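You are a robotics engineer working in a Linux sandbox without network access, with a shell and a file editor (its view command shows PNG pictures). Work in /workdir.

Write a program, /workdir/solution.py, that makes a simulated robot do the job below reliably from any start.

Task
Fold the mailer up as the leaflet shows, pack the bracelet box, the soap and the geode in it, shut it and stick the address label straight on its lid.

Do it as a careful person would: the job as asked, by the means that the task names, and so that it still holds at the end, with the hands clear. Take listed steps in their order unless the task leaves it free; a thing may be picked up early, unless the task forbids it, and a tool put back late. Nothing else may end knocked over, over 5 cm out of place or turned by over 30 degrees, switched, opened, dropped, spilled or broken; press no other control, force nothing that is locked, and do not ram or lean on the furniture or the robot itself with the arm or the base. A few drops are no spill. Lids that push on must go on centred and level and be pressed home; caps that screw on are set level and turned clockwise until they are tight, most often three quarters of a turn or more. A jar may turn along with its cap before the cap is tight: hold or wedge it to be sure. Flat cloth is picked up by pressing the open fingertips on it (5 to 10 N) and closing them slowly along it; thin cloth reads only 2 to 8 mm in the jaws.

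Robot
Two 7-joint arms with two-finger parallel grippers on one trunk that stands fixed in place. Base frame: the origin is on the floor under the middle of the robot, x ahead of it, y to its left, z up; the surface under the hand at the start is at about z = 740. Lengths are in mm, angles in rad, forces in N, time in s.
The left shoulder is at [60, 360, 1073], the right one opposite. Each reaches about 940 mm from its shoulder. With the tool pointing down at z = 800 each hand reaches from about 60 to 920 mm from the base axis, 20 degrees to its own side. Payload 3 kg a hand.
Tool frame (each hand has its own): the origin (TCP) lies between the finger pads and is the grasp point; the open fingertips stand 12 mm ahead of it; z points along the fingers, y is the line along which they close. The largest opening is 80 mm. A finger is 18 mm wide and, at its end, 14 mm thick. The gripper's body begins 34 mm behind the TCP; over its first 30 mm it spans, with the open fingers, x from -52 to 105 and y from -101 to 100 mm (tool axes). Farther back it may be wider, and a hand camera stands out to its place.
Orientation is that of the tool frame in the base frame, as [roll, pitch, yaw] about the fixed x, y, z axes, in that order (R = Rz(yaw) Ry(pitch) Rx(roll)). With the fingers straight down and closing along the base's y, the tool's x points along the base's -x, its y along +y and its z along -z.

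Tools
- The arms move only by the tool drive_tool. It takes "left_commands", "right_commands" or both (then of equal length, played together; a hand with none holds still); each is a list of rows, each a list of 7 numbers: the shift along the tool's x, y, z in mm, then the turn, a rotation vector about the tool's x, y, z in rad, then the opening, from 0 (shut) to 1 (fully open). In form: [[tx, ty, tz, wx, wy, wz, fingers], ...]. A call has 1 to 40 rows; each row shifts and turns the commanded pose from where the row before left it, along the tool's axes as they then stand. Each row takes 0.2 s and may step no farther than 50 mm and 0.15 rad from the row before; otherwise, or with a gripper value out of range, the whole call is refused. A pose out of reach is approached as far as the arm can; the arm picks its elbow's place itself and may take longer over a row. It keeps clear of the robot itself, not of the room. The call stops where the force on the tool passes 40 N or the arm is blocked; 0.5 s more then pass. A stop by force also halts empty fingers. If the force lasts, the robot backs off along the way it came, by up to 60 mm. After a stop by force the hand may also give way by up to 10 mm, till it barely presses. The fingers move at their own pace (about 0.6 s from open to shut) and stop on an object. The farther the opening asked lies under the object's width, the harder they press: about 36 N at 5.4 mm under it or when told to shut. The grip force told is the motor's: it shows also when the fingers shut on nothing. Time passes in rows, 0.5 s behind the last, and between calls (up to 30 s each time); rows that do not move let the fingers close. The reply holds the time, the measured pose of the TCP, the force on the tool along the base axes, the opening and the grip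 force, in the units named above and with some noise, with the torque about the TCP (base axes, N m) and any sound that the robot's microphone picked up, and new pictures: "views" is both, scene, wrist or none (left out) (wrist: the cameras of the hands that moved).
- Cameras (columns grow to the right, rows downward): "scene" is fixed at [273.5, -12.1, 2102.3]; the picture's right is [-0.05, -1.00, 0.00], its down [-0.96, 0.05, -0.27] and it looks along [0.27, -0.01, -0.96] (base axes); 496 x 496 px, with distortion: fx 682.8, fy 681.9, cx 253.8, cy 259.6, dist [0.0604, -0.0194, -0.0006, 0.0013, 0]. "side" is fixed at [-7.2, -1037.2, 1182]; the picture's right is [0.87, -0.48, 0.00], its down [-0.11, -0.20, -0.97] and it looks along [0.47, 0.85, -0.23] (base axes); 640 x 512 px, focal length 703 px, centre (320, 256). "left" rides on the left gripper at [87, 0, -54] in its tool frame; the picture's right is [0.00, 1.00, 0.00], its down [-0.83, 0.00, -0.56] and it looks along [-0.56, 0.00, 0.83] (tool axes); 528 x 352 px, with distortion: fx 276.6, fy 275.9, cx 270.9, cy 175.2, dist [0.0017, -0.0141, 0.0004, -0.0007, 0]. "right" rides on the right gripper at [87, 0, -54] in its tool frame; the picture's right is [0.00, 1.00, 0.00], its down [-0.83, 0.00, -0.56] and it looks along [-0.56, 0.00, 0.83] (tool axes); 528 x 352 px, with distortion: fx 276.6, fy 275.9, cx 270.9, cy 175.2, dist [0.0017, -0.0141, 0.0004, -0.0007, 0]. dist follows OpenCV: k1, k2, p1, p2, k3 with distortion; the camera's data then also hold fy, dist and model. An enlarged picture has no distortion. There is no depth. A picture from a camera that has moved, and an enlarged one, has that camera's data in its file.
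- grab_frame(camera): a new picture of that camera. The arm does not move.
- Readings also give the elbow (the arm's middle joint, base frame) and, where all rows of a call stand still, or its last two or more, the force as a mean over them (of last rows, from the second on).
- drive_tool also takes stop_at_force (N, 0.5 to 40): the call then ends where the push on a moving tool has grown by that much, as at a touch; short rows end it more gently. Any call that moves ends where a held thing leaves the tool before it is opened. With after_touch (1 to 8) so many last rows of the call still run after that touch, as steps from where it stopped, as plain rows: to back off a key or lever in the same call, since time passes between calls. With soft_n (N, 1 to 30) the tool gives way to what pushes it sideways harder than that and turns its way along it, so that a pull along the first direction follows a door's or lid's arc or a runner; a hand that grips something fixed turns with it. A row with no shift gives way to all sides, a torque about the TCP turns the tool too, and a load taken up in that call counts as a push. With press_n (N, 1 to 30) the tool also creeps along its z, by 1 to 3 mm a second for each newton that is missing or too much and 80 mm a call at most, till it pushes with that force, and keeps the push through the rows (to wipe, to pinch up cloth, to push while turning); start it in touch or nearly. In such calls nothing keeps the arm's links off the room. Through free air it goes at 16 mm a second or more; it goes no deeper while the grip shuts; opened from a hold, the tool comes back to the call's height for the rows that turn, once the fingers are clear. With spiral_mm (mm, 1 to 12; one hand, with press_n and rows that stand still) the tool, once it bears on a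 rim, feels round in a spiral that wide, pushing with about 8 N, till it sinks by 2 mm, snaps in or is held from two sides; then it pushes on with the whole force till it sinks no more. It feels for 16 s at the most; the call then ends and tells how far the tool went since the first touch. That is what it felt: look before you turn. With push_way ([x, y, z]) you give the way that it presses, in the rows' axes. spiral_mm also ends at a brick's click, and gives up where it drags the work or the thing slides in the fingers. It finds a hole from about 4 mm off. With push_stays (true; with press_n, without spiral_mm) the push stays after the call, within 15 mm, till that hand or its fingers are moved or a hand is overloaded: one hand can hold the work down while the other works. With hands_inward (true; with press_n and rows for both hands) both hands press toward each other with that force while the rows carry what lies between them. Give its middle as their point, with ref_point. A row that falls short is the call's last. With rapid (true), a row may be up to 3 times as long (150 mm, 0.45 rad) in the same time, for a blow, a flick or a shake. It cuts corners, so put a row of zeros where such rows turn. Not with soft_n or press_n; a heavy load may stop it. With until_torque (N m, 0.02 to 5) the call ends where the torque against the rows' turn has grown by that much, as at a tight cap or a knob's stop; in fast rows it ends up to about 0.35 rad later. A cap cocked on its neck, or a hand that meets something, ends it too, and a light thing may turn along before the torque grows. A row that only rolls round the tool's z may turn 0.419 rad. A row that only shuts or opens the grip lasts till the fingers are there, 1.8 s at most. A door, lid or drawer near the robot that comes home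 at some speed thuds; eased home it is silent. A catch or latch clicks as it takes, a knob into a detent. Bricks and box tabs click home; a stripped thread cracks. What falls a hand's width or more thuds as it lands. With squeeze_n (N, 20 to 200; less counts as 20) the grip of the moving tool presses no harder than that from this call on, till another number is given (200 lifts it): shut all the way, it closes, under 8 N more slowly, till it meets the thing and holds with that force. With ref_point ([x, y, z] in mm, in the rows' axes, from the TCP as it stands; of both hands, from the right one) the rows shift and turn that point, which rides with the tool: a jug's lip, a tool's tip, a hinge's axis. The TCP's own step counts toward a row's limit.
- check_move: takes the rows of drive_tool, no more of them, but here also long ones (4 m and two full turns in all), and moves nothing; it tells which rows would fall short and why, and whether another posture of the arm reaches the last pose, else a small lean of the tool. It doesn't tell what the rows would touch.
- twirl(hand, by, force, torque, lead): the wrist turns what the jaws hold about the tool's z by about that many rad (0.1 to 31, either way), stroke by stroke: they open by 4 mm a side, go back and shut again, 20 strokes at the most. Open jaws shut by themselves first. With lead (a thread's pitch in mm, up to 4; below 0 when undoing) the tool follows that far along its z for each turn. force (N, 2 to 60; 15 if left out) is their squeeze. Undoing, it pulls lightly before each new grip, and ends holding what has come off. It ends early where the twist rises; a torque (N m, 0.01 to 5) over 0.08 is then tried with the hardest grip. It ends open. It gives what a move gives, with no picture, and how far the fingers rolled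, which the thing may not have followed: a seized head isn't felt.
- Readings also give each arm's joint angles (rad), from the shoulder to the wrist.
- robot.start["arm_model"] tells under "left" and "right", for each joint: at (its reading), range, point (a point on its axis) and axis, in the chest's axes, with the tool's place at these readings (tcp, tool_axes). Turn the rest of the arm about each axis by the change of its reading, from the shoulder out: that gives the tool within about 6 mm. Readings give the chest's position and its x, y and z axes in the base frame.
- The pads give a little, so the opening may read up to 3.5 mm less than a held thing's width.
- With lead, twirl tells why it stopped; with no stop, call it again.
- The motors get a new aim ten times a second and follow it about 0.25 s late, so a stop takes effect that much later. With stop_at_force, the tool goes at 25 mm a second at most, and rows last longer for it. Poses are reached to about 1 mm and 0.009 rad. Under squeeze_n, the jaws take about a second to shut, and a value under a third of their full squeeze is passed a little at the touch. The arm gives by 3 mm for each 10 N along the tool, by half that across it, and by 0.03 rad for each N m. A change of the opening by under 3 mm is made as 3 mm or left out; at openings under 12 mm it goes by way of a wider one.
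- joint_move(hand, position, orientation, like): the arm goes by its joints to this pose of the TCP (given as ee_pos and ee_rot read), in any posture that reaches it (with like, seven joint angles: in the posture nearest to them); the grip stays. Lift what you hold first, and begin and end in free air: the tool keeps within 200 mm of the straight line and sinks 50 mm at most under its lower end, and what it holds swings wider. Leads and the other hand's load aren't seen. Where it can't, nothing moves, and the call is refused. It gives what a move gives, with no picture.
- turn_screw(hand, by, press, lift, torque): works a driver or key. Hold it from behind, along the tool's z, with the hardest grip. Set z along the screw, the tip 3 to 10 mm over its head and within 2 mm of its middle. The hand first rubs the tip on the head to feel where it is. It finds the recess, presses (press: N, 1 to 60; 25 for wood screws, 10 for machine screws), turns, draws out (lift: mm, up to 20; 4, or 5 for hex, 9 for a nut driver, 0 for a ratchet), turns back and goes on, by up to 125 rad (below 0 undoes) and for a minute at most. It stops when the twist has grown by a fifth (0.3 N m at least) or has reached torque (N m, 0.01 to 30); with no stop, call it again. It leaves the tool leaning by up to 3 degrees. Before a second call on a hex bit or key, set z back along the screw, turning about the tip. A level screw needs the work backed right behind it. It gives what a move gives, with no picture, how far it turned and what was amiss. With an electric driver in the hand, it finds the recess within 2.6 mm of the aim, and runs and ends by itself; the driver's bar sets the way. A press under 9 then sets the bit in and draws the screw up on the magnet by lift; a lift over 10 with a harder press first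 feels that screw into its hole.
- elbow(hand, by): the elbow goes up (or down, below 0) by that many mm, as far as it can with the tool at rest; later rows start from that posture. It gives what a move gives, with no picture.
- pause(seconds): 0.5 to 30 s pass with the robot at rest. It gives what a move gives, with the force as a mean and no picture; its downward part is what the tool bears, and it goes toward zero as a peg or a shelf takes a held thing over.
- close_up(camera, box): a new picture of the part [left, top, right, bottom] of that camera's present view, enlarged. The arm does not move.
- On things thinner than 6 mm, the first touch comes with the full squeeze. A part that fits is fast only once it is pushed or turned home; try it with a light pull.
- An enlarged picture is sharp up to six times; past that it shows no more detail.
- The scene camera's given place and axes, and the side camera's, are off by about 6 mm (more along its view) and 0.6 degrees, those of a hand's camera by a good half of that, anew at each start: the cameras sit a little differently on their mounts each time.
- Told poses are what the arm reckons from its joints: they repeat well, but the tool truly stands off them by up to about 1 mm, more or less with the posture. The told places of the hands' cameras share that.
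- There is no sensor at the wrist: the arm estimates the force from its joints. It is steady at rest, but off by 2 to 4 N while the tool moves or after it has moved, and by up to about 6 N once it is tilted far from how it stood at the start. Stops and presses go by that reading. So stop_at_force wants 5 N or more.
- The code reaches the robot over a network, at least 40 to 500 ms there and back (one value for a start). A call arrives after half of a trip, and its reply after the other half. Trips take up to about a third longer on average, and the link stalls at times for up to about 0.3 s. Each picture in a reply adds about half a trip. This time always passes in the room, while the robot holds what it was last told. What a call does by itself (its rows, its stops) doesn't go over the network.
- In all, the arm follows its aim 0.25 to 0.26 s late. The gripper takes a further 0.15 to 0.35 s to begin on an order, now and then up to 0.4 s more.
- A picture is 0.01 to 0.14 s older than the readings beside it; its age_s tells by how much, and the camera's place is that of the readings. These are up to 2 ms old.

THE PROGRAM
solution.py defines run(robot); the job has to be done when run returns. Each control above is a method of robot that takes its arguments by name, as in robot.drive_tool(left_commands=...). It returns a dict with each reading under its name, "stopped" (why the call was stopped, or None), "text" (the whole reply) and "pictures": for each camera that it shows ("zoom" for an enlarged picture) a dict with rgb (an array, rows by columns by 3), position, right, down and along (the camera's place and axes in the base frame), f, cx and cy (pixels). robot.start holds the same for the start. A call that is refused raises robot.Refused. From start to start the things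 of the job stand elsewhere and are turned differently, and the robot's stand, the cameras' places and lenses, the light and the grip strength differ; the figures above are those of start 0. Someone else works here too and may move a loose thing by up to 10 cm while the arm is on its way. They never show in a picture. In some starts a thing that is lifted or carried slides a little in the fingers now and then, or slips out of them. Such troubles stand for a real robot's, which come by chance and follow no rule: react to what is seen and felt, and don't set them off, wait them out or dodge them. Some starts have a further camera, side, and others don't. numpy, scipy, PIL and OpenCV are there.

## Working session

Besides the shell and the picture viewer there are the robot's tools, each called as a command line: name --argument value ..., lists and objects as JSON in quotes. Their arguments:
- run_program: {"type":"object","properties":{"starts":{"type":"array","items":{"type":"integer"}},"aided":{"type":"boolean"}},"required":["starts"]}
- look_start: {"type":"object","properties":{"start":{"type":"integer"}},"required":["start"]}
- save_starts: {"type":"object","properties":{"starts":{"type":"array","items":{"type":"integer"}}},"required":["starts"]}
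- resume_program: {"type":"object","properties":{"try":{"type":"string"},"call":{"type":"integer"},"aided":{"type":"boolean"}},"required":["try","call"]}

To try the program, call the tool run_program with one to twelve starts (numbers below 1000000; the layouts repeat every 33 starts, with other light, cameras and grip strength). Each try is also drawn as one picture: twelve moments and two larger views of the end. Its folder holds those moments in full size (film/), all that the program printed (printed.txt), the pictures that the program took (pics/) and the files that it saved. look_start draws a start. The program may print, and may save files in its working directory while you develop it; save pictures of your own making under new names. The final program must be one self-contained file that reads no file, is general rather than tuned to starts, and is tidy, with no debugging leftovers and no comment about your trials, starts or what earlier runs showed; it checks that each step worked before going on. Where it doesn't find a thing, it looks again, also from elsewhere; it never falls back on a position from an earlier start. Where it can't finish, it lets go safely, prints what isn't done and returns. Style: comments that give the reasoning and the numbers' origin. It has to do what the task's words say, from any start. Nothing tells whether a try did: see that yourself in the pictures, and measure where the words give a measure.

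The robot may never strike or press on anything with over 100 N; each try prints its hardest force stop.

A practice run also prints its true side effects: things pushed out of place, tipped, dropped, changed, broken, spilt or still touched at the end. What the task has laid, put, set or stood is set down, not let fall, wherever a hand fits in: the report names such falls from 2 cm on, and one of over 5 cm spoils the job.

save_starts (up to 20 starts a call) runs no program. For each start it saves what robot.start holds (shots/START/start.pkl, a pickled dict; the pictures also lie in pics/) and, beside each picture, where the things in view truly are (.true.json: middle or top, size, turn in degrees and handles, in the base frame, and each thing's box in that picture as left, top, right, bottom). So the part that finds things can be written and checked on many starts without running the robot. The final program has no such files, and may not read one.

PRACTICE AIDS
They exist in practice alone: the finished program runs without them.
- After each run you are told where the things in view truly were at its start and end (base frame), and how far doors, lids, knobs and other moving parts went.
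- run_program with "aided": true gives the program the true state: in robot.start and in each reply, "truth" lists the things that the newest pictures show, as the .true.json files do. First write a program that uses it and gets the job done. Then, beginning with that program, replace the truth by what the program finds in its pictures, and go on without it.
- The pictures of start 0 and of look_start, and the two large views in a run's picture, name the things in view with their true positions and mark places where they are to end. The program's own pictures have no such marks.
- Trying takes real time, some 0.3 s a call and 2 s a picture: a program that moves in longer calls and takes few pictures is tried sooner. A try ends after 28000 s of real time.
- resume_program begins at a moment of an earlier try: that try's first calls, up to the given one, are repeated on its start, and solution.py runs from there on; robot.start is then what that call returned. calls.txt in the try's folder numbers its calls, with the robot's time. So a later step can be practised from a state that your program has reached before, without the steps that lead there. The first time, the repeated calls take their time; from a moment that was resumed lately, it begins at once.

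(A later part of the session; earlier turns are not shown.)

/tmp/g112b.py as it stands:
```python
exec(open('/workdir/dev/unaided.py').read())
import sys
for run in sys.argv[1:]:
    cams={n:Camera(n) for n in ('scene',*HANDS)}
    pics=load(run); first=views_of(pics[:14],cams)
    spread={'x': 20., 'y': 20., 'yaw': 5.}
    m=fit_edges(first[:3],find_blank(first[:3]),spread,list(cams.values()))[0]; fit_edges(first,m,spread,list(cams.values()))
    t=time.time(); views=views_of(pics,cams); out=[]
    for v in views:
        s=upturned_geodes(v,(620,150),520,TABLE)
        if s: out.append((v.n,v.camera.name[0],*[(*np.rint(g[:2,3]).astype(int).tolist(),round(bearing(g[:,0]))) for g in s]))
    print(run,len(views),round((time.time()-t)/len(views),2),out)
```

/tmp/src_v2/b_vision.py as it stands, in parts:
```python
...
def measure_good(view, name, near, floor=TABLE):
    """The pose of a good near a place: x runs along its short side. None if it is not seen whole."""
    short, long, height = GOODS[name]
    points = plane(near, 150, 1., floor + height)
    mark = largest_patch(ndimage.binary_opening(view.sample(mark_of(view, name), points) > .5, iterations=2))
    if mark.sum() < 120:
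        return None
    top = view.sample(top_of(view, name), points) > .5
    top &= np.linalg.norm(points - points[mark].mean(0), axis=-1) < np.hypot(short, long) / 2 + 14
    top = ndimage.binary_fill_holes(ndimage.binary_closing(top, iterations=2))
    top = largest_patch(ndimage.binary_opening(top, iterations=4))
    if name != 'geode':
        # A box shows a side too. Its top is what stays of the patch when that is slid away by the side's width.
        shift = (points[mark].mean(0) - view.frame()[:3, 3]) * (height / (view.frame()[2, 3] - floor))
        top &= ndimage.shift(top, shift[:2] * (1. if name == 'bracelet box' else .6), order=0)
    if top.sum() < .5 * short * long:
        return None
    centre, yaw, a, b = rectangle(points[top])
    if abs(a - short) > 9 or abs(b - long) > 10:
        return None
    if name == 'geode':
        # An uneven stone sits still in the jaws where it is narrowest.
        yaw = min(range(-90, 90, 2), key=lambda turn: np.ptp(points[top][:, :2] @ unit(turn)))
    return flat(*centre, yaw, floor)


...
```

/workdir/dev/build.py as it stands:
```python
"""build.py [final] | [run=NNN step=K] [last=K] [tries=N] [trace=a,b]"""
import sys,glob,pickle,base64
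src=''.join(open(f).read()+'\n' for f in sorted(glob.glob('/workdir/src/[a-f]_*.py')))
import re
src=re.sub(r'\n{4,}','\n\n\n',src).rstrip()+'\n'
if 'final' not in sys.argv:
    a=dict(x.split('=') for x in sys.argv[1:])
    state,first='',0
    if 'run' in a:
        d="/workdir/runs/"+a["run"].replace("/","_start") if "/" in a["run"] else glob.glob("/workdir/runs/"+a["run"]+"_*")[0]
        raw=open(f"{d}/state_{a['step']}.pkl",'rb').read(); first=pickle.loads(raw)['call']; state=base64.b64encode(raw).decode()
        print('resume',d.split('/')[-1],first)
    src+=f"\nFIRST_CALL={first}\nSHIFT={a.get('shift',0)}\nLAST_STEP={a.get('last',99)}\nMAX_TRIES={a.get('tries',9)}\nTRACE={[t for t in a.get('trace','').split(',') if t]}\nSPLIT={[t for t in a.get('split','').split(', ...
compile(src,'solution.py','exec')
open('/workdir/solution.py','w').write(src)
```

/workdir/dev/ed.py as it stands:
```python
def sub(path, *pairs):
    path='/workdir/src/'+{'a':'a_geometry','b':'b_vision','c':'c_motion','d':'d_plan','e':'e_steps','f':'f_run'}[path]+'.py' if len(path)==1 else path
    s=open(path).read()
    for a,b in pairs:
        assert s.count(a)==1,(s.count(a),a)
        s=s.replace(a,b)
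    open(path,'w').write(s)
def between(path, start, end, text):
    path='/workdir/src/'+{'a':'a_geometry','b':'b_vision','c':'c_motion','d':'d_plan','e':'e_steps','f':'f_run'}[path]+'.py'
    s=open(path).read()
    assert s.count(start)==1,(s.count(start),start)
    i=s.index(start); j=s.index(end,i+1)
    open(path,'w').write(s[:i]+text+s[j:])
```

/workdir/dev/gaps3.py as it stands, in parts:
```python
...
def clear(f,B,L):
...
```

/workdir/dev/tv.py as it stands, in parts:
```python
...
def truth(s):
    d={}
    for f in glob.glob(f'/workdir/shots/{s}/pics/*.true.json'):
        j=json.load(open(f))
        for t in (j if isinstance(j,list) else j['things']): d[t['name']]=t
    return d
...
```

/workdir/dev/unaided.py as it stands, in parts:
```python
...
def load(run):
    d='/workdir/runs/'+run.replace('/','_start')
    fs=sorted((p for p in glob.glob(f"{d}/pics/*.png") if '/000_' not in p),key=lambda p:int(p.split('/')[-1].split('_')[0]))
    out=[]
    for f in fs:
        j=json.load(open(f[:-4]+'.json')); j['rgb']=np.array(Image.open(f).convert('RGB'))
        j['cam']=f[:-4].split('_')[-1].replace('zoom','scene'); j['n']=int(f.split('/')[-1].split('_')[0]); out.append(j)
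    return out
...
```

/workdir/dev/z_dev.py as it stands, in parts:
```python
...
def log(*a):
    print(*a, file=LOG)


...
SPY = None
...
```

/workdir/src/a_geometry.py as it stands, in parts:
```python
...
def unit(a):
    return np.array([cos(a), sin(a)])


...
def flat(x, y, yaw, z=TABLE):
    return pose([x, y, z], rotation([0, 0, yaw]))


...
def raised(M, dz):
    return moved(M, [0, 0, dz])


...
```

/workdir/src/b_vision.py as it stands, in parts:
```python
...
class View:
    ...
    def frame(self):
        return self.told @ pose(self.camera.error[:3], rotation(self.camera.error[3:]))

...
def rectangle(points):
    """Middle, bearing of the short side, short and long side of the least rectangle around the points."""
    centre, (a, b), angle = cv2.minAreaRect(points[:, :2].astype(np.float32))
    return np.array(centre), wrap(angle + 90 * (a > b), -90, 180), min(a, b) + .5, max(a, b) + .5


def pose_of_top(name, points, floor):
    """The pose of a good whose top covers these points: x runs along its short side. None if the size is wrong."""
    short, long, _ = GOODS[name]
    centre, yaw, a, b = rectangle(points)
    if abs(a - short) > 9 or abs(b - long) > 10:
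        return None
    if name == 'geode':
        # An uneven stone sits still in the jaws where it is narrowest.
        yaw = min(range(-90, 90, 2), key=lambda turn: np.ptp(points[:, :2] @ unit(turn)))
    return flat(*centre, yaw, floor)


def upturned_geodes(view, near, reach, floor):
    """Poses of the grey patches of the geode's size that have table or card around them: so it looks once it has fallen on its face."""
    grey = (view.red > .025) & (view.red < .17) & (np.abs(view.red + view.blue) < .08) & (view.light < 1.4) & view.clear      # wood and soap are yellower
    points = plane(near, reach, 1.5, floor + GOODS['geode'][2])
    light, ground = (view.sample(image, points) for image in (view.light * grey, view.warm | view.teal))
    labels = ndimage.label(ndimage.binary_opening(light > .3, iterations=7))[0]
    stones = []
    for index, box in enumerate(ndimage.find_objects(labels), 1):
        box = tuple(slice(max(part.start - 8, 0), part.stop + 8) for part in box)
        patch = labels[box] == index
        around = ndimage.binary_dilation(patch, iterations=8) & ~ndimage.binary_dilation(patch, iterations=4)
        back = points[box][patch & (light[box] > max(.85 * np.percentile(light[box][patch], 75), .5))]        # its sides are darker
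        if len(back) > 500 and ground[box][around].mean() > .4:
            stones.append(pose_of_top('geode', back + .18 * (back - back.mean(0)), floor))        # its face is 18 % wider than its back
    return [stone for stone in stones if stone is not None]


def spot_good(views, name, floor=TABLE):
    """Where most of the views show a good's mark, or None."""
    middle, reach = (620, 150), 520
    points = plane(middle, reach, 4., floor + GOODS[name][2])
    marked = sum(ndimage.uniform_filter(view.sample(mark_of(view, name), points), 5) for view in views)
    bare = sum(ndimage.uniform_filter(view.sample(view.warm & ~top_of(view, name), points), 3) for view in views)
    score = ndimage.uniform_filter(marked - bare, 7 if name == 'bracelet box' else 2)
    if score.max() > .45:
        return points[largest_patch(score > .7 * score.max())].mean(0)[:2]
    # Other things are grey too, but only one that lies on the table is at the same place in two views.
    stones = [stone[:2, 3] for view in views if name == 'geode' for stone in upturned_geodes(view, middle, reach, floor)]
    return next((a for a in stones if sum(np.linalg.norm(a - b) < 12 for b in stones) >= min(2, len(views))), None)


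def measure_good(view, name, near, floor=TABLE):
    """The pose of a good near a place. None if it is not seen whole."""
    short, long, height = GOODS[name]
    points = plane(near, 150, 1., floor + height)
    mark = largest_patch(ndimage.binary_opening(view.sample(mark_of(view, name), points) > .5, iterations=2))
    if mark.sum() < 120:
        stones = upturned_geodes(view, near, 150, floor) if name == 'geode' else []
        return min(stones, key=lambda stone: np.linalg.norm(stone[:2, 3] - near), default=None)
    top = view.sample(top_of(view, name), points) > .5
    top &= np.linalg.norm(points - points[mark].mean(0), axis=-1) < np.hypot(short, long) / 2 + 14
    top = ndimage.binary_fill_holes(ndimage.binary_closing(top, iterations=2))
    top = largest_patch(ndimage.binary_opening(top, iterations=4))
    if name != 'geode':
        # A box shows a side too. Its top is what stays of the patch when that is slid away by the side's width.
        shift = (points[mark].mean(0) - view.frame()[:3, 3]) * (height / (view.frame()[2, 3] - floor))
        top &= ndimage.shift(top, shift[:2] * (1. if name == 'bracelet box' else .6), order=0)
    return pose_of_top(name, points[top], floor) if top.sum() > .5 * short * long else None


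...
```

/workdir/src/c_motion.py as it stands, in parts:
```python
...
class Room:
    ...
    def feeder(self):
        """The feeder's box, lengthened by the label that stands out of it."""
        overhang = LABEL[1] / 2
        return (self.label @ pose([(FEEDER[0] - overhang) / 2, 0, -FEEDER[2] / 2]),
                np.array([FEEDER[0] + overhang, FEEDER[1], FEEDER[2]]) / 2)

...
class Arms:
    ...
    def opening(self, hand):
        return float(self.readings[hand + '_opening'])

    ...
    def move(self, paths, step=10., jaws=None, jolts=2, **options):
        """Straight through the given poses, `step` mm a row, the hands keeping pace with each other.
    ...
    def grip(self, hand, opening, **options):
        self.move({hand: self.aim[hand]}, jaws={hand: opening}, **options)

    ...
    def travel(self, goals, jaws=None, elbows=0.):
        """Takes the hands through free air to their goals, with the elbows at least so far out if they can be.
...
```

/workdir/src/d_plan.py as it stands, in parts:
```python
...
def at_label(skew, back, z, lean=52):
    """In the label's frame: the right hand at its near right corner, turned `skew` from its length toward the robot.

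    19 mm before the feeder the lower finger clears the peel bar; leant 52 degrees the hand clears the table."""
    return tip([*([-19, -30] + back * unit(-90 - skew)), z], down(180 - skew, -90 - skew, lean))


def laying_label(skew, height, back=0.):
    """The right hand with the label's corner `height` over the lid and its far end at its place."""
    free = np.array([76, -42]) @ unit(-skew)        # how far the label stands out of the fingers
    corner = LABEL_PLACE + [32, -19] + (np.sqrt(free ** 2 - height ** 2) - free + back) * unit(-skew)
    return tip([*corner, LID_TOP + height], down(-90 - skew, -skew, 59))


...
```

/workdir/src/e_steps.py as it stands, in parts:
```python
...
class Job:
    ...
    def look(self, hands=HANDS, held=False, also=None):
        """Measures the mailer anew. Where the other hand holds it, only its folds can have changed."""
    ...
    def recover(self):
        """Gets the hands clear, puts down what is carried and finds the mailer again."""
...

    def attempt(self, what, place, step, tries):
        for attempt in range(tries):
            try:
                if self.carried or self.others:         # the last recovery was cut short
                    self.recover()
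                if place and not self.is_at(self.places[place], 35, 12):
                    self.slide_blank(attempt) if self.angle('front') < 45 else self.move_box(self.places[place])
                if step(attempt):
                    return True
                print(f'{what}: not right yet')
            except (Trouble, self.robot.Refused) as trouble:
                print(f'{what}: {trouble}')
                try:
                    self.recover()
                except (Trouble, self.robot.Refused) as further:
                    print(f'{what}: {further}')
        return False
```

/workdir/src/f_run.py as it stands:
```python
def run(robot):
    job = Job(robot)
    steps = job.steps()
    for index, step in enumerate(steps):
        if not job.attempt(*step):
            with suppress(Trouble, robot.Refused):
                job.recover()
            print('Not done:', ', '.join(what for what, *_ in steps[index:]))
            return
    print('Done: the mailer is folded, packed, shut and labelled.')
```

```bash
cd /workdir && cat > /tmp/e.py <<'E'
exec(open('/workdir/dev/ed.py').read())
between('b','def pose_of_top(','def upturned_geodes(','''def narrowest(points):
    """The bearing across which an uneven stone is narrowest: only there it sits still in the jaws."""
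    return min(range(-90, 90, 2), key=lambda turn: np.ptp(points[:, :2] @ unit(turn)))


''')
between('b',"        back = points[box][patch &","def spot_good(",'''        _, _, short, long = rectangle(points[box][patch])
        lit = np.percentile(light[box][patch], 75)
        if short > 38 and long < 72 and lit > .6 and ground[box][around].mean() > .4:
            back = points[box][patch & (light[box] > .8 * lit)]         # its sides are darker
            stones.append(flat(*back.mean(0)[:2], narrowest(back), floor))
    return stones


''')
sub('b',("""    return pose_of_top(name, points[top], floor) if top.sum() > .5 * short * long else None
""","""    if top.sum() < .5 * short * long:
        return None
    centre, yaw, a, b = rectangle(points[top])
    if abs(a - short) > 9 or abs(b - long) > 10:
        return None
    return flat(*centre, narrowest(points[top]) if name == 'geode' else yaw, floor)
"""),('''"""The pose of a good near a place. None''','''"""The pose of a good near a place: x runs along its short side. None'''))
E
python3 /tmp/e.py; python3 /tmp/v.py | head -19 | sed 's/soap red.*\] \[/ [/'; python3 /tmp/g112b.py 114/112 114/75 114/80 114/30 114/31 114/85 114/89 | cut -c1-900;  sed -n '/^def rectangle/,/^def white_patches/p' src/b_vision.py; python3 dev/build.py run=114/112 step=16
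```

```text
62 28 [(724, 'right'), (726, 'scene'), (731, 'scene'), (732, 'left')]
813 right  []
821 left  [array([558.1,  27.5])]
826 scene  [array([558.6,  29. ])]
827 left  [array([557.8,  30. ])]
828 right  [array([557.6,  28.2])]
833 scene  [array([558.2,  28. ])]
834 left  [array([558.1,  30.4])]
835 right  []
839 scene  [array([557.9,  29. ])]
840 left  [array([557.8,  29.1])]
841 right  []
844 scene  [array([557.8,  28.1])]
845 left  []
846 right  []
849 scene  [array([557.9,  28.4])]
850 left  [array([559.1,  29.4])]
851 right  []
856 scene  [array([558.6,  29.3])]
114/112 148 0.07 [(12, 'r', (225, 567, 32)), (574, 'l', (1064, 242, 70)), (591, 's', (656, 319, 14)), (592, 'l', (654, 321, 0)), (598, 's', (656, 319, 16)), (599, 'l', (653, 321, 0)), (605, 's', (656, 320, 14)), (606, 'l', (653, 319, 56)), (610, 's', (656, 320, 8)), (611, 'l', (654, 323, 78)), (615, 's', (656, 319, 0)), (616, 'l', (655, 320, 14)), (622, 's', (656, 320, 14)), (623, 'l', (654, 322, 0)), (629, 's', (656, 319, 0)), (630, 'l', (653, 322, 0)), (635, 's', (656, 319, 0)), (636, 'l', (653, 319, 44)), (640, 's', (655, 319, 0)), (641, 'l', (654, 323, 0)), (645, 's', (656, 319, 52)), (646, 'l', (655, 320, 16)), (652, 's', (656, 320, 16)), (653, 'l', (654, 321, 44)), (659, 's', (655, 320, 14)), (660, 'l', (653, 321, 44)), (665, 's', (656, 320, 12)), (666, 'l', (653, 319, 44)), (670, 's', (656, 319, 0)), (671, 'l', (654, 324, 52)), (675, 's', (656, 320, 52)), (676, 'l', (656, 320, 44)
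114/75 119 0.05 [(12, 'r', (234, 559, -90))]
114/80 116 0.05 [(257, 'l', (695, -352, -36))]
114/30 116 0.05 [(541, 'r', (1060, 645, -36)), (626, 'r', (1061, 652, -36)), (657, 'r', (1059, 638, 0)), (686, 's', (971, 305, 0)), (711, 'r', (1037, 639, -36)), (790, 'r', (1038, 640, -38))]
114/31 117 0.05 [(117, 's', (293, 266, 50)), (119, 'r', (167, 656, -46)), (137, 's', (299, 277, -46)), (458, 's', (302, 278, -44)), (459, 'l', (623, -263, 4)), (549, 's', (309, 287, -44)), (579, 's', (314, 291, 28)), (633, 's', (300, 278, -46)), (652, 's', (300, 277, -46)), (684, 'l', (619, -264, 6)), (788, 's', (301, 278, -46))]
114/85 121 0.05 [(133, 'r', (964, 648, 76), (1062, 634, 2)), (177, 'r', (939, 646, -84), (1060, 634, -10)), (272, 'r', (978, 650, -90)), (717, 'r', (1073, 639, -36)), (753, 'r', (837, 624, -18), (936, 532, -34), (1040, 642, -34)), (802, 'r', (1058, 632, -10)), (832, 'r', (832, 638, 10), (1037, 640, -32))]
114/89 116 0.05 [(685, 'l', (725, -349, 34)), (763, 'r', (1093, 599, 20))]
def rectangle(points):
    """Middle, bearing of the short side, short and long side of the least rectangle around the points."""
    centre, (a, b), angle = cv2.minAreaRect(points[:, :2].astype(np.float32))
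    return np.array(centre), wrap(angle + 90 * (a > b), -90, 180), min(a, b) + .5, max(a, b) + .5


def narrowest(points):
    """The bearing across which an uneven stone is narrowest: only there it sits still in the jaws."""
    return min(range(-90, 90, 2), key=lambda turn: np.ptp(points[:, :2] @ unit(turn)))


def upturned_geodes(view, near, reach, floor):
    """Poses of the grey patches of the geode's size that have table or card around them: so it looks once it has fallen on its face."""
    grey = (view.red > .025) & (view.red < .17) & (np.abs(view.red + view.blue) < .08) & (view.light < 1.4) & view.clear      # wood and soap are yellower
    points = plane(near, reach, 1.5, floor + GOODS['geode'][2])
    light, ground = (view.sample(image, points) for image in (view.light * grey, view.warm | view.teal))
    labels = ndimage.label(ndimage.binary_opening(light > .3, iterations=7))[0]
    stones = []
    for index, box in enumerate(ndimage.find_objects(labels), 1):
        box = tuple(slice(max(part.start - 8, 0), part.stop + 8) for part in box)
        patch = labels[box] == index
        around = ndimage.binary_dilation(patch, iterations=8) & ~ndimage.binary_dilation(patch, iterations=4)
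        _, _, short, long = rectangle(points[box][patch])
        lit = np.percentile(light[box][patch], 75)
        if short > 38 and long < 72 and lit > .6 and ground[box][around].mean() > .4:
            back = points[box][patch & (light[box] > .8 * lit)]         # its sides are darker
            stones.append(flat(*back.mean(0)[:2], narrowest(back), floor))
    return stones


def spot_good(views, name, floor=TABLE):
    """Where most of the views show a good's mark, or None."""
    middle, reach = (620, 150), 520
    points = plane(middle, reach, 4., floor + GOODS[name][2])
    marked = sum(ndimage.uniform_filter(view.sample(mark_of(view, name), points), 5) for view in views)
    bare = sum(ndimage.uniform_filter(view.sample(view.warm & ~top_of(view, name), points), 3) for view in views)
    score = ndimage.uniform_filter(marked - bare, 7 if name == 'bracelet box' else 2)
    if score.max() > .45:
        return points[largest_patch(score > .7 * score.max())].mean(0)[:2]
    # Other things are grey too, but only one that lies on the table is at the same place in two views.
    stones = [stone[:2, 3] for view in views if name == 'geode' for stone in upturned_geodes(view, middle, reach, floor)]
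    return next((a for a in stones if sum(np.linalg.norm(a - b) < 12 for b in stones) >= min(2, len(views))), None)


def measure_good(view, name, near, floor=TABLE):
    """The pose of a good near a place: x runs along its short side. None if it is not seen whole."""
    short, long, height = GOODS[name]
    points = plane(near, 150, 1., floor + height)
    mark = largest_patch(ndimage.binary_opening(view.sample(mark_of(view, name), points) > .5, iterations=2))
    if mark.sum() < 120:
        stones = upturned_geodes(view, near, 150, floor) if name == 'geode' else []
        return min(stones, key=lambda stone: np.linalg.norm(stone[:2, 3] - near), default=None)
    top = view.sample(top_of(view, name), points) > .5
    top &= np.linalg.norm(points - points[mark].mean(0), axis=-1) < np.hypot(short, long) / 2 + 14
    top = ndimage.binary_fill_holes(ndimage.binary_closing(top, iterations=2))
    top = largest_patch(ndimage.binary_opening(top, iterations=4))
    if name != 'geode':
        # A box shows a side too. Its top is what stays of the patch when that is slid away by the side's width.
        shift = (points[mark].mean(0) - view.frame()[:3, 3]) * (height / (view.frame()[2, 3] - floor))
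        top &= ndimage.shift(top, shift[:2] * (1. if name == 'bracelet box' else .6), order=0)
    if top.sum() < .5 * short * long:
        return None
    centre, yaw, a, b = rectangle(points[top])
    if abs(a - short) > 9 or abs(b - long) > 10:
        return None
    return flat(*centre, narrowest(points[top]) if name == 'geode' else yaw, floor)


def white_patches(view, frame, reach, least_light=1.):
resume 114_start112 667
```

resume_program --try "114_start112" --call 667 --aided true

```text
start 112: the program ran to its end; ended at 1475 s after 272 calls; force stops 0; side effects: none; picture: runs/120_start112/film.png
truly, at the start (base frame, mm): mailer middle [595.0, 83.0, 741.0], turned -90.0 degrees; bracelet box middle [711.0, 391.0, 749.0], turned 58.0 degrees; mailer inside top [599.0, 83.0, 743.0], turned -90.0 degrees; soap middle [858.0, 267.0, 749.0], turned 78.0 degrees; geode middle [574.0, 291.0, 752.0], turned 157.0 degrees; address label middle [699.0, -288.0, 815.0], turned -112.0 degrees; mailer left front ear middle [514.0, 198.0, 741.0], turned to -0.0 degrees (shut 90.0, open 0.0); mailer left inner wall middle [596.0, 270.0, 741.0], turned to 0.0 degrees (shut 90.0, open 0.0); mailer left wall top middle [596.0, 238.0, 741.0], turned to -0.0 degrees (shut 90.0, open 0.0); mailer right front ear middle [512.0, -29.0, 741.0], turned to 0.0 degrees (shut 90.0, open 0.0); mailer left outer wall middle [596.0, 206.0, 741.0], turned to -0.0 degrees (shut 90.0, open 0.0); mailer front wall middle [512.0, 84.0, 741.0], turned to -0.0 degrees (shut 90.0, open 0.0); mailer right wall top middle [594.0, -71.0, 741.0], turned to 0.0 degrees (shut 90.0, open 0.0); mailer right outer wall middle [594.0, -39.0, 741.0], turned to 0.0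 degrees (shut 90.0, open 0.0); mailer right inner wall middle [593.0, -103.0, 741.0], turned to 0.0 degrees (shut 90.0, open 0.0); mailer left back ear middle [677.0, 196.0, 742.0], turned to 0.0 degrees (shut 90.0, open 0.0)
truly, at the end (base frame, mm): mailer middle [576.0, 87.0, 741.0], turned -90.0 degrees; bracelet box middle [577.0, 132.0, 752.0], turned 89.0 degrees; soap middle [605.0, 65.0, 752.0], turned 0.0 degrees; geode middle [556.0, 66.0, 752.0], turned 167.0 degrees; address label middle [578.0, 75.0, 799.0], turned -88.0 degrees; mailer right wall top middle [575.0, -4.0, 799.0], turned to 91.2 degrees (shut 90.0, open 0.0); mailer left wall top middle [576.0, 177.0, 800.0], turned to 89.5 degrees (shut 90.0, open 0.0); mailer right lid wing middle [576.0, 4.0, 776.0], turned to 88.9 degrees (shut 90.0, open 0.0); mailer right outer wall middle [575.0, -7.0, 771.0], turned to 89.5 degrees (shut 90.0, open 0.0); mailer left lid wing middle [577.0, 169.0, 776.0], turned to 88.9 degrees (shut 90.0, open 0.0); mailer left outer wall middle [576.0, 180.0, 771.0], turned to 89.5 degrees (shut 90.0, open 0.0); mailer right inner wall middle [575.0, 0.0, 771.0], turned to 88.1 degrees (shut 90.0, open 0.0); mailer left inner wall middle [576.0, 173.0, 771.0], turned to 89.8 degrees (shut 90.0, open 0.0); mailer left back ear middle [606.0, 176.0, 769.0], turned to 89.5 degrees (shut 90.0, open 0.0); mailer lid middle [576.0, 87.0, 797.0], turned to 91.5 degrees (shut 90.0, open 0.0); mailer front wall middle [521.0, 87.0, 770.0], turned to 89.4 degrees (shut 90.0, open 0.0)
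truly, parts that move: mailer left front ear turns from 90 (shut) to 0 (open) degrees: -0 at the start, -0 to 89.5 on the way, 89.5 at the end; mailer left inner wall turns from 90 (shut) to 0 (open) degrees: 0 at the start, 0 to 89.8 on the way, 89.8 at the end; mailer left wall top turns from 90 (shut) to 0 (open) degrees: -0 at the start, -0 to 89.6 on the way, 89.5 at the end; mailer right front ear turns from 90 (shut) to 0 (open) degrees: 0 at the start, 0 to 89.5 on the way, 89.5 at the end; mailer left outer wall turns from 90 (shut) to 0 (open) degrees: -0 at the start, -0 to 89.5 on the way, 89.5 at the end; mailer front wall turns from 90 (shut) to 0 (open) degrees: -0 at the start, -0 to 90.5 on the way, 89.4 at the end; mailer right wall top turns from 90 (shut) to 0 (open) degrees: 0 at the start, 0 to 91.3 on the way, 91.2 at the end; mailer right outer wall turns from 90 (shut) to 0 (open) degrees: 0 at the start, 0 to 89.5 on the way, 89.5 at the end
pack the geode: the thing slipped out of the fingers
ALL DONE
939 calls, 1474 s, real 515 s
```

```bash
cd /workdir; grep "take:\|TROUBLE\|GOOD" runs/120_start112/log.txt | cut -c1-150 | head -20; cat > /tmp/e.py <<'E'
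exec(open('/workdir/dev/ed.py').read())
sub('e',("""    def attempt(self, what, place, step, tries):
""","""    def give_up(self):
        \"\"\"Leaves the hands empty and clear. A label that is still held goes back on the feeder.\"\"\"
        arms = self.arms
        for _ in range(3):
            with suppress(Trouble, self.robot.Refused):
                if arms.load['right'] is not None:
                    above, on, off = (self.room.label @ at_label(self.skew, *place) for place in ((0, 110), (0, 18), (55, 18)))
                    arms.travel({'right': above})
                    arms.move({'right': on}, 5)
                    arms.load['right'] = None
                    arms.grip('right', 13.)
                    arms.move({'right': off}, 2)
                return self.recover()

    def attempt(self, what, place, step, tries):
"""))
sub('f',("""            with suppress(Trouble, robot.Refused):
                job.recover()
""","""            job.give_up()
"""))
E
python3 /tmp/e.py; cat > dev/exp_give.py <<'E'
def experiment(job):
    log('==== 23 x')
    job.look(['left'])
    job.arms.travel({'right': raised(job.frame() @ laying_label(job.skew, 52), 28)})
    job.give_up()
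    print(job.arms.load, job.arms.opening('right'), SPY.truth.get('address label'))
E
python3 dev/build.py run=116/112 step=23 exp=exp_give
```

```text
   GOOD geode None ([657.0, 321.0, 749.0], -147.0, 180)
691 1072s pack:1612>take:1527>sight:1513 travel 13 |l [650.5 322.3 879.8] F[-4 -3  0] o79.6 e-12
   GOOD geode (array([654.9, 321.2]), 44) ([657.0, 321.0, 749.0], -147.0, 180)
694 1077s pack:1612>take:1527>sight:1513 travel 17 |l [652.7 319.3 880.8] F[-3  0  0] o79.6 e-46
   GOOD geode (array([655.8, 319.9]), 44) ([657.0, 321.0, 749.0], -147.0, 180)
697 1079s pack:1612>take:1530 travel 6 |l [653.7 318.7 795.4] F[-2 -1  0] o79.6 e-59
698 1080s pack:1612>take:1530 travel joint_move |l [653.8 319.1 795.5] F[-4 -1  0] o79.6 e-50
699 1081s pack:1612>take:1530 travel joint_move |l [654.2 318.8 795.9] F[-4 -1 -2] o79.6 e-10
701 1084s pack:1612>take:1536 move 8 |l [653.4 318.4 760.3] F[-3 -3  0] o79.6 e-12
702 1086s pack:1612>take:1537 grip 1 |l [653.7 318.5 761.4] F[-3 -4  2] o53.4
703 1087s pack:1612>take:1544 move 5 |l [653.3 318.  782.6] F[-3 -3  0] o43.7 STOP stopped in row 3 (left hand): the held thing left the tool; the com
   TROUBLE the thing slipped out of the fingers
   GOOD geode None ([657.0, 322.0, 749.0], -146.0, 180)
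722 1111s pack:1612>take:1527>sight:1513 travel 10 |l [649.8 321.9 876.5] F[-4 -1  0] o80.0 e9
   GOOD geode (array([654.2, 321.6]), 46) ([657.0, 322.0, 749.0], -146.0, 180)
725 1115s pack:1612>take:1530 travel 17 |l [652.9 320.  791.8] F[-3 -2  0] o80.0 e-29
727 1118s pack:1612>take:1536 move 7 |l [652.7 319.9 757.8] F[-4 -2  1] o80.0 e-33
728 1120s pack:1612>take:1537 grip 1 |l [652.7 319.9 757.7] F[-4 -2  1] o54.7
729 1121s pack:1612>take:1544 move 5 |l [651.7 319.9 807. ] F[-4 -3 -1] o54.7
   GOOD geode (array([559.4,  29.9]), -22) ([558.0, 28.0, 752.0], 168.0, 180)
resume 116_start112 675
```

resume_program --try "116_start112" --call 675 --aided true

```text
start 112: the program ran to its end; ended at 1202 s after 19 calls; force stops 1, the hardest at 40 N; side effects: order label is still touched; order label does not stay where it was left; picture: runs/121_start112/film.png
truly, at the start (base frame, mm): mailer middle [595.0, 83.0, 741.0], turned -90.0 degrees; bracelet box middle [711.0, 391.0, 749.0], turned 58.0 degrees; mailer inside top [599.0, 83.0, 743.0], turned -90.0 degrees; soap middle [858.0, 267.0, 749.0], turned 78.0 degrees; geode middle [574.0, 291.0, 752.0], turned 157.0 degrees; address label middle [699.0, -288.0, 815.0], turned -112.0 degrees; mailer left front ear middle [514.0, 198.0, 741.0], turned to -0.0 degrees (shut 90.0, open 0.0); mailer left inner wall middle [596.0, 270.0, 741.0], turned to 0.0 degrees (shut 90.0, open 0.0); mailer left wall top middle [596.0, 238.0, 741.0], turned to -0.0 degrees (shut 90.0, open 0.0); mailer right front ear middle [512.0, -29.0, 741.0], turned to 0.0 degrees (shut 90.0, open 0.0); mailer left outer wall middle [596.0, 206.0, 741.0], turned to -0.0 degrees (shut 90.0, open 0.0);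 mailer front wall middle [512.0, 84.0, 741.0], turned to -0.0 degrees (shut 90.0, open 0.0); mailer right wall top middle [594.0, -71.0, 741.0], turned to 0.0 degrees (shut 90.0, open 0.0); mailer right outer wall middle [594.0, -39.0, 741.0], turned to 0.0 degrees (shut 90.0, open 0.0); mailer right inner wall middle [593.0, -103.0, 741.0], turned to 0.0 degrees (shut 90.0, open 0.0); mailer left back ear middle [677.0, 196.0, 742.0], turned to 0.0 degrees (shut 90.0, open 0.0)
truly, at the end (base frame, mm): mailer middle [582.0, 89.0, 741.0], turned -89.0 degrees; bracelet box middle [584.0, 135.0, 752.0], turned 90.0 degrees; mailer inside top [586.0, 89.0, 743.0], turned -89.0 degrees; soap middle [610.0, 68.0, 752.0], turned 0.0 degrees; geode middle [563.0, 66.0, 752.0], turned 169.0 degrees; address label middle [557.0, -99.0, 1003.0], turned 76.0 degrees; mailer left wall top middle [581.0, 179.0, 800.0], turned to 89.9 degrees (shut 90.0, open 0.0); mailer right wall top middle [583.0, -1.0, 799.0], turned to 91.7 degrees (shut 90.0, open 0.0); mailer right front ear middle [553.0, -2.0, 769.0], turned to 89.5 degrees (shut 90.0, open 0.0); mailer left front ear middle [551.0, 179.0, 769.0], turned to 89.5 degrees (shut 90.0, open 0.0); mailer left lid wing middle [582.0, 171.0, 776.0], turned to 88.9 degrees (shut 90.0, open 0.0); mailer right lid wing middle [584.0, 6.0, 776.0], turned to 88.9 degrees (shut 90.0, open 0.0); mailer left outer wall middle [581.0, 182.0, 771.0], turned to 89.5 degrees (shut 90.0, open 0.0); mailer right outer wall middle [583.0, -5.0, 771.0], turned to 89.5 degrees (shut 90.0, open 0.0); mailer left inner wall middle [581.0, 175.0, 771.0], turned to 89.4 degrees (shut 90.0, open 0.0); mailer right inner wall middle [583.0,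 2.0, 771.0], turned to 87.6 degrees (shut 90.0, open 0.0)
truly, parts that move: mailer left front ear turns from 90 (shut) to 0 (open) degrees: -0 at the start, -8.3 to 142.9 on the way, 89.5 at the end; mailer left inner wall turns from 90 (shut) to 0 (open) degrees: 0 at the start, 0 to 106.9 on the way, 89.4 at the end; mailer left wall top turns from 90 (shut) to 0 (open) degrees: -0 at the start, -0.4 to 98.1 on the way, 89.9 at the end; mailer right front ear turns from 90 (shut) to 0 (open) degrees: 0 at the start, -8.3 to 140.9 on the way, 89.5 at the end; mailer left outer wall turns from 90 (shut) to 0 (open) degrees: -0 at the start, -0.2 to 90.4 on the way, 89.5 at the end; mailer front wall turns from 90 (shut) to 0 (open) degrees: -0 at the start, -0 to 138.8 on the way, 89.3 at the end; mailer right wall top turns from 90 (shut) to 0 (open) degrees: 0 at the start, -0.3 to 99.1 on the way, 91.7 at the end; mailer right outer wall turns from 90 (shut) to 0 (open) degrees: 0 at the start, -1 to 90.4 on the way, 89.5 at the end
{'left': None, 'right': None} 80.0 {'name': 'address label', 'centre': [556.0, -99.0, 1003.0], 'size': [88.0, 46.0, 0.0], 'yaw': 76.0, 'tilt': 86, 'foot_top_z': [957.0, 1048.0]}
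```

```bash
cd /workdir && ls src dev && wc -l src/*.py && grep -n "give_up" -n src/*.py
```

```text
dev:
after.sh
build.py
dry.py
dryall.sh
earopt.py
ed.py
el.py
exp_give.py
exp_move.py
final_v1.py
final_v2.py
flapstats.py
gaps1.py
gaps2.py
gaps3.py
geo.py
goodstats.py
homes.py
labelstats.py
lay.py
lg.sh
lib0.py
man.py
margins.py
mont.py
old
places.py
plan_test.py
refollow.py
slid.py
sq.sh
tr.sh
tv.py
u.py
unaided.py
wound.py
x1.py
x2.py
x20.py
x21.py
x3.py
x4.py
x5.py
z_dev.py

src:
a_geometry.py
b_vision.py
c_motion.py
d_plan.py
e_steps.py
f_run.py
   207 src/a_geometry.py
   388 src/b_vision.py
   460 src/c_motion.py
   281 src/d_plan.py
   913 src/e_steps.py
     9 src/f_run.py
  2258 total
src/e_steps.py:883:    def give_up(self):
src/f_run.py:6:            job.give_up()
```

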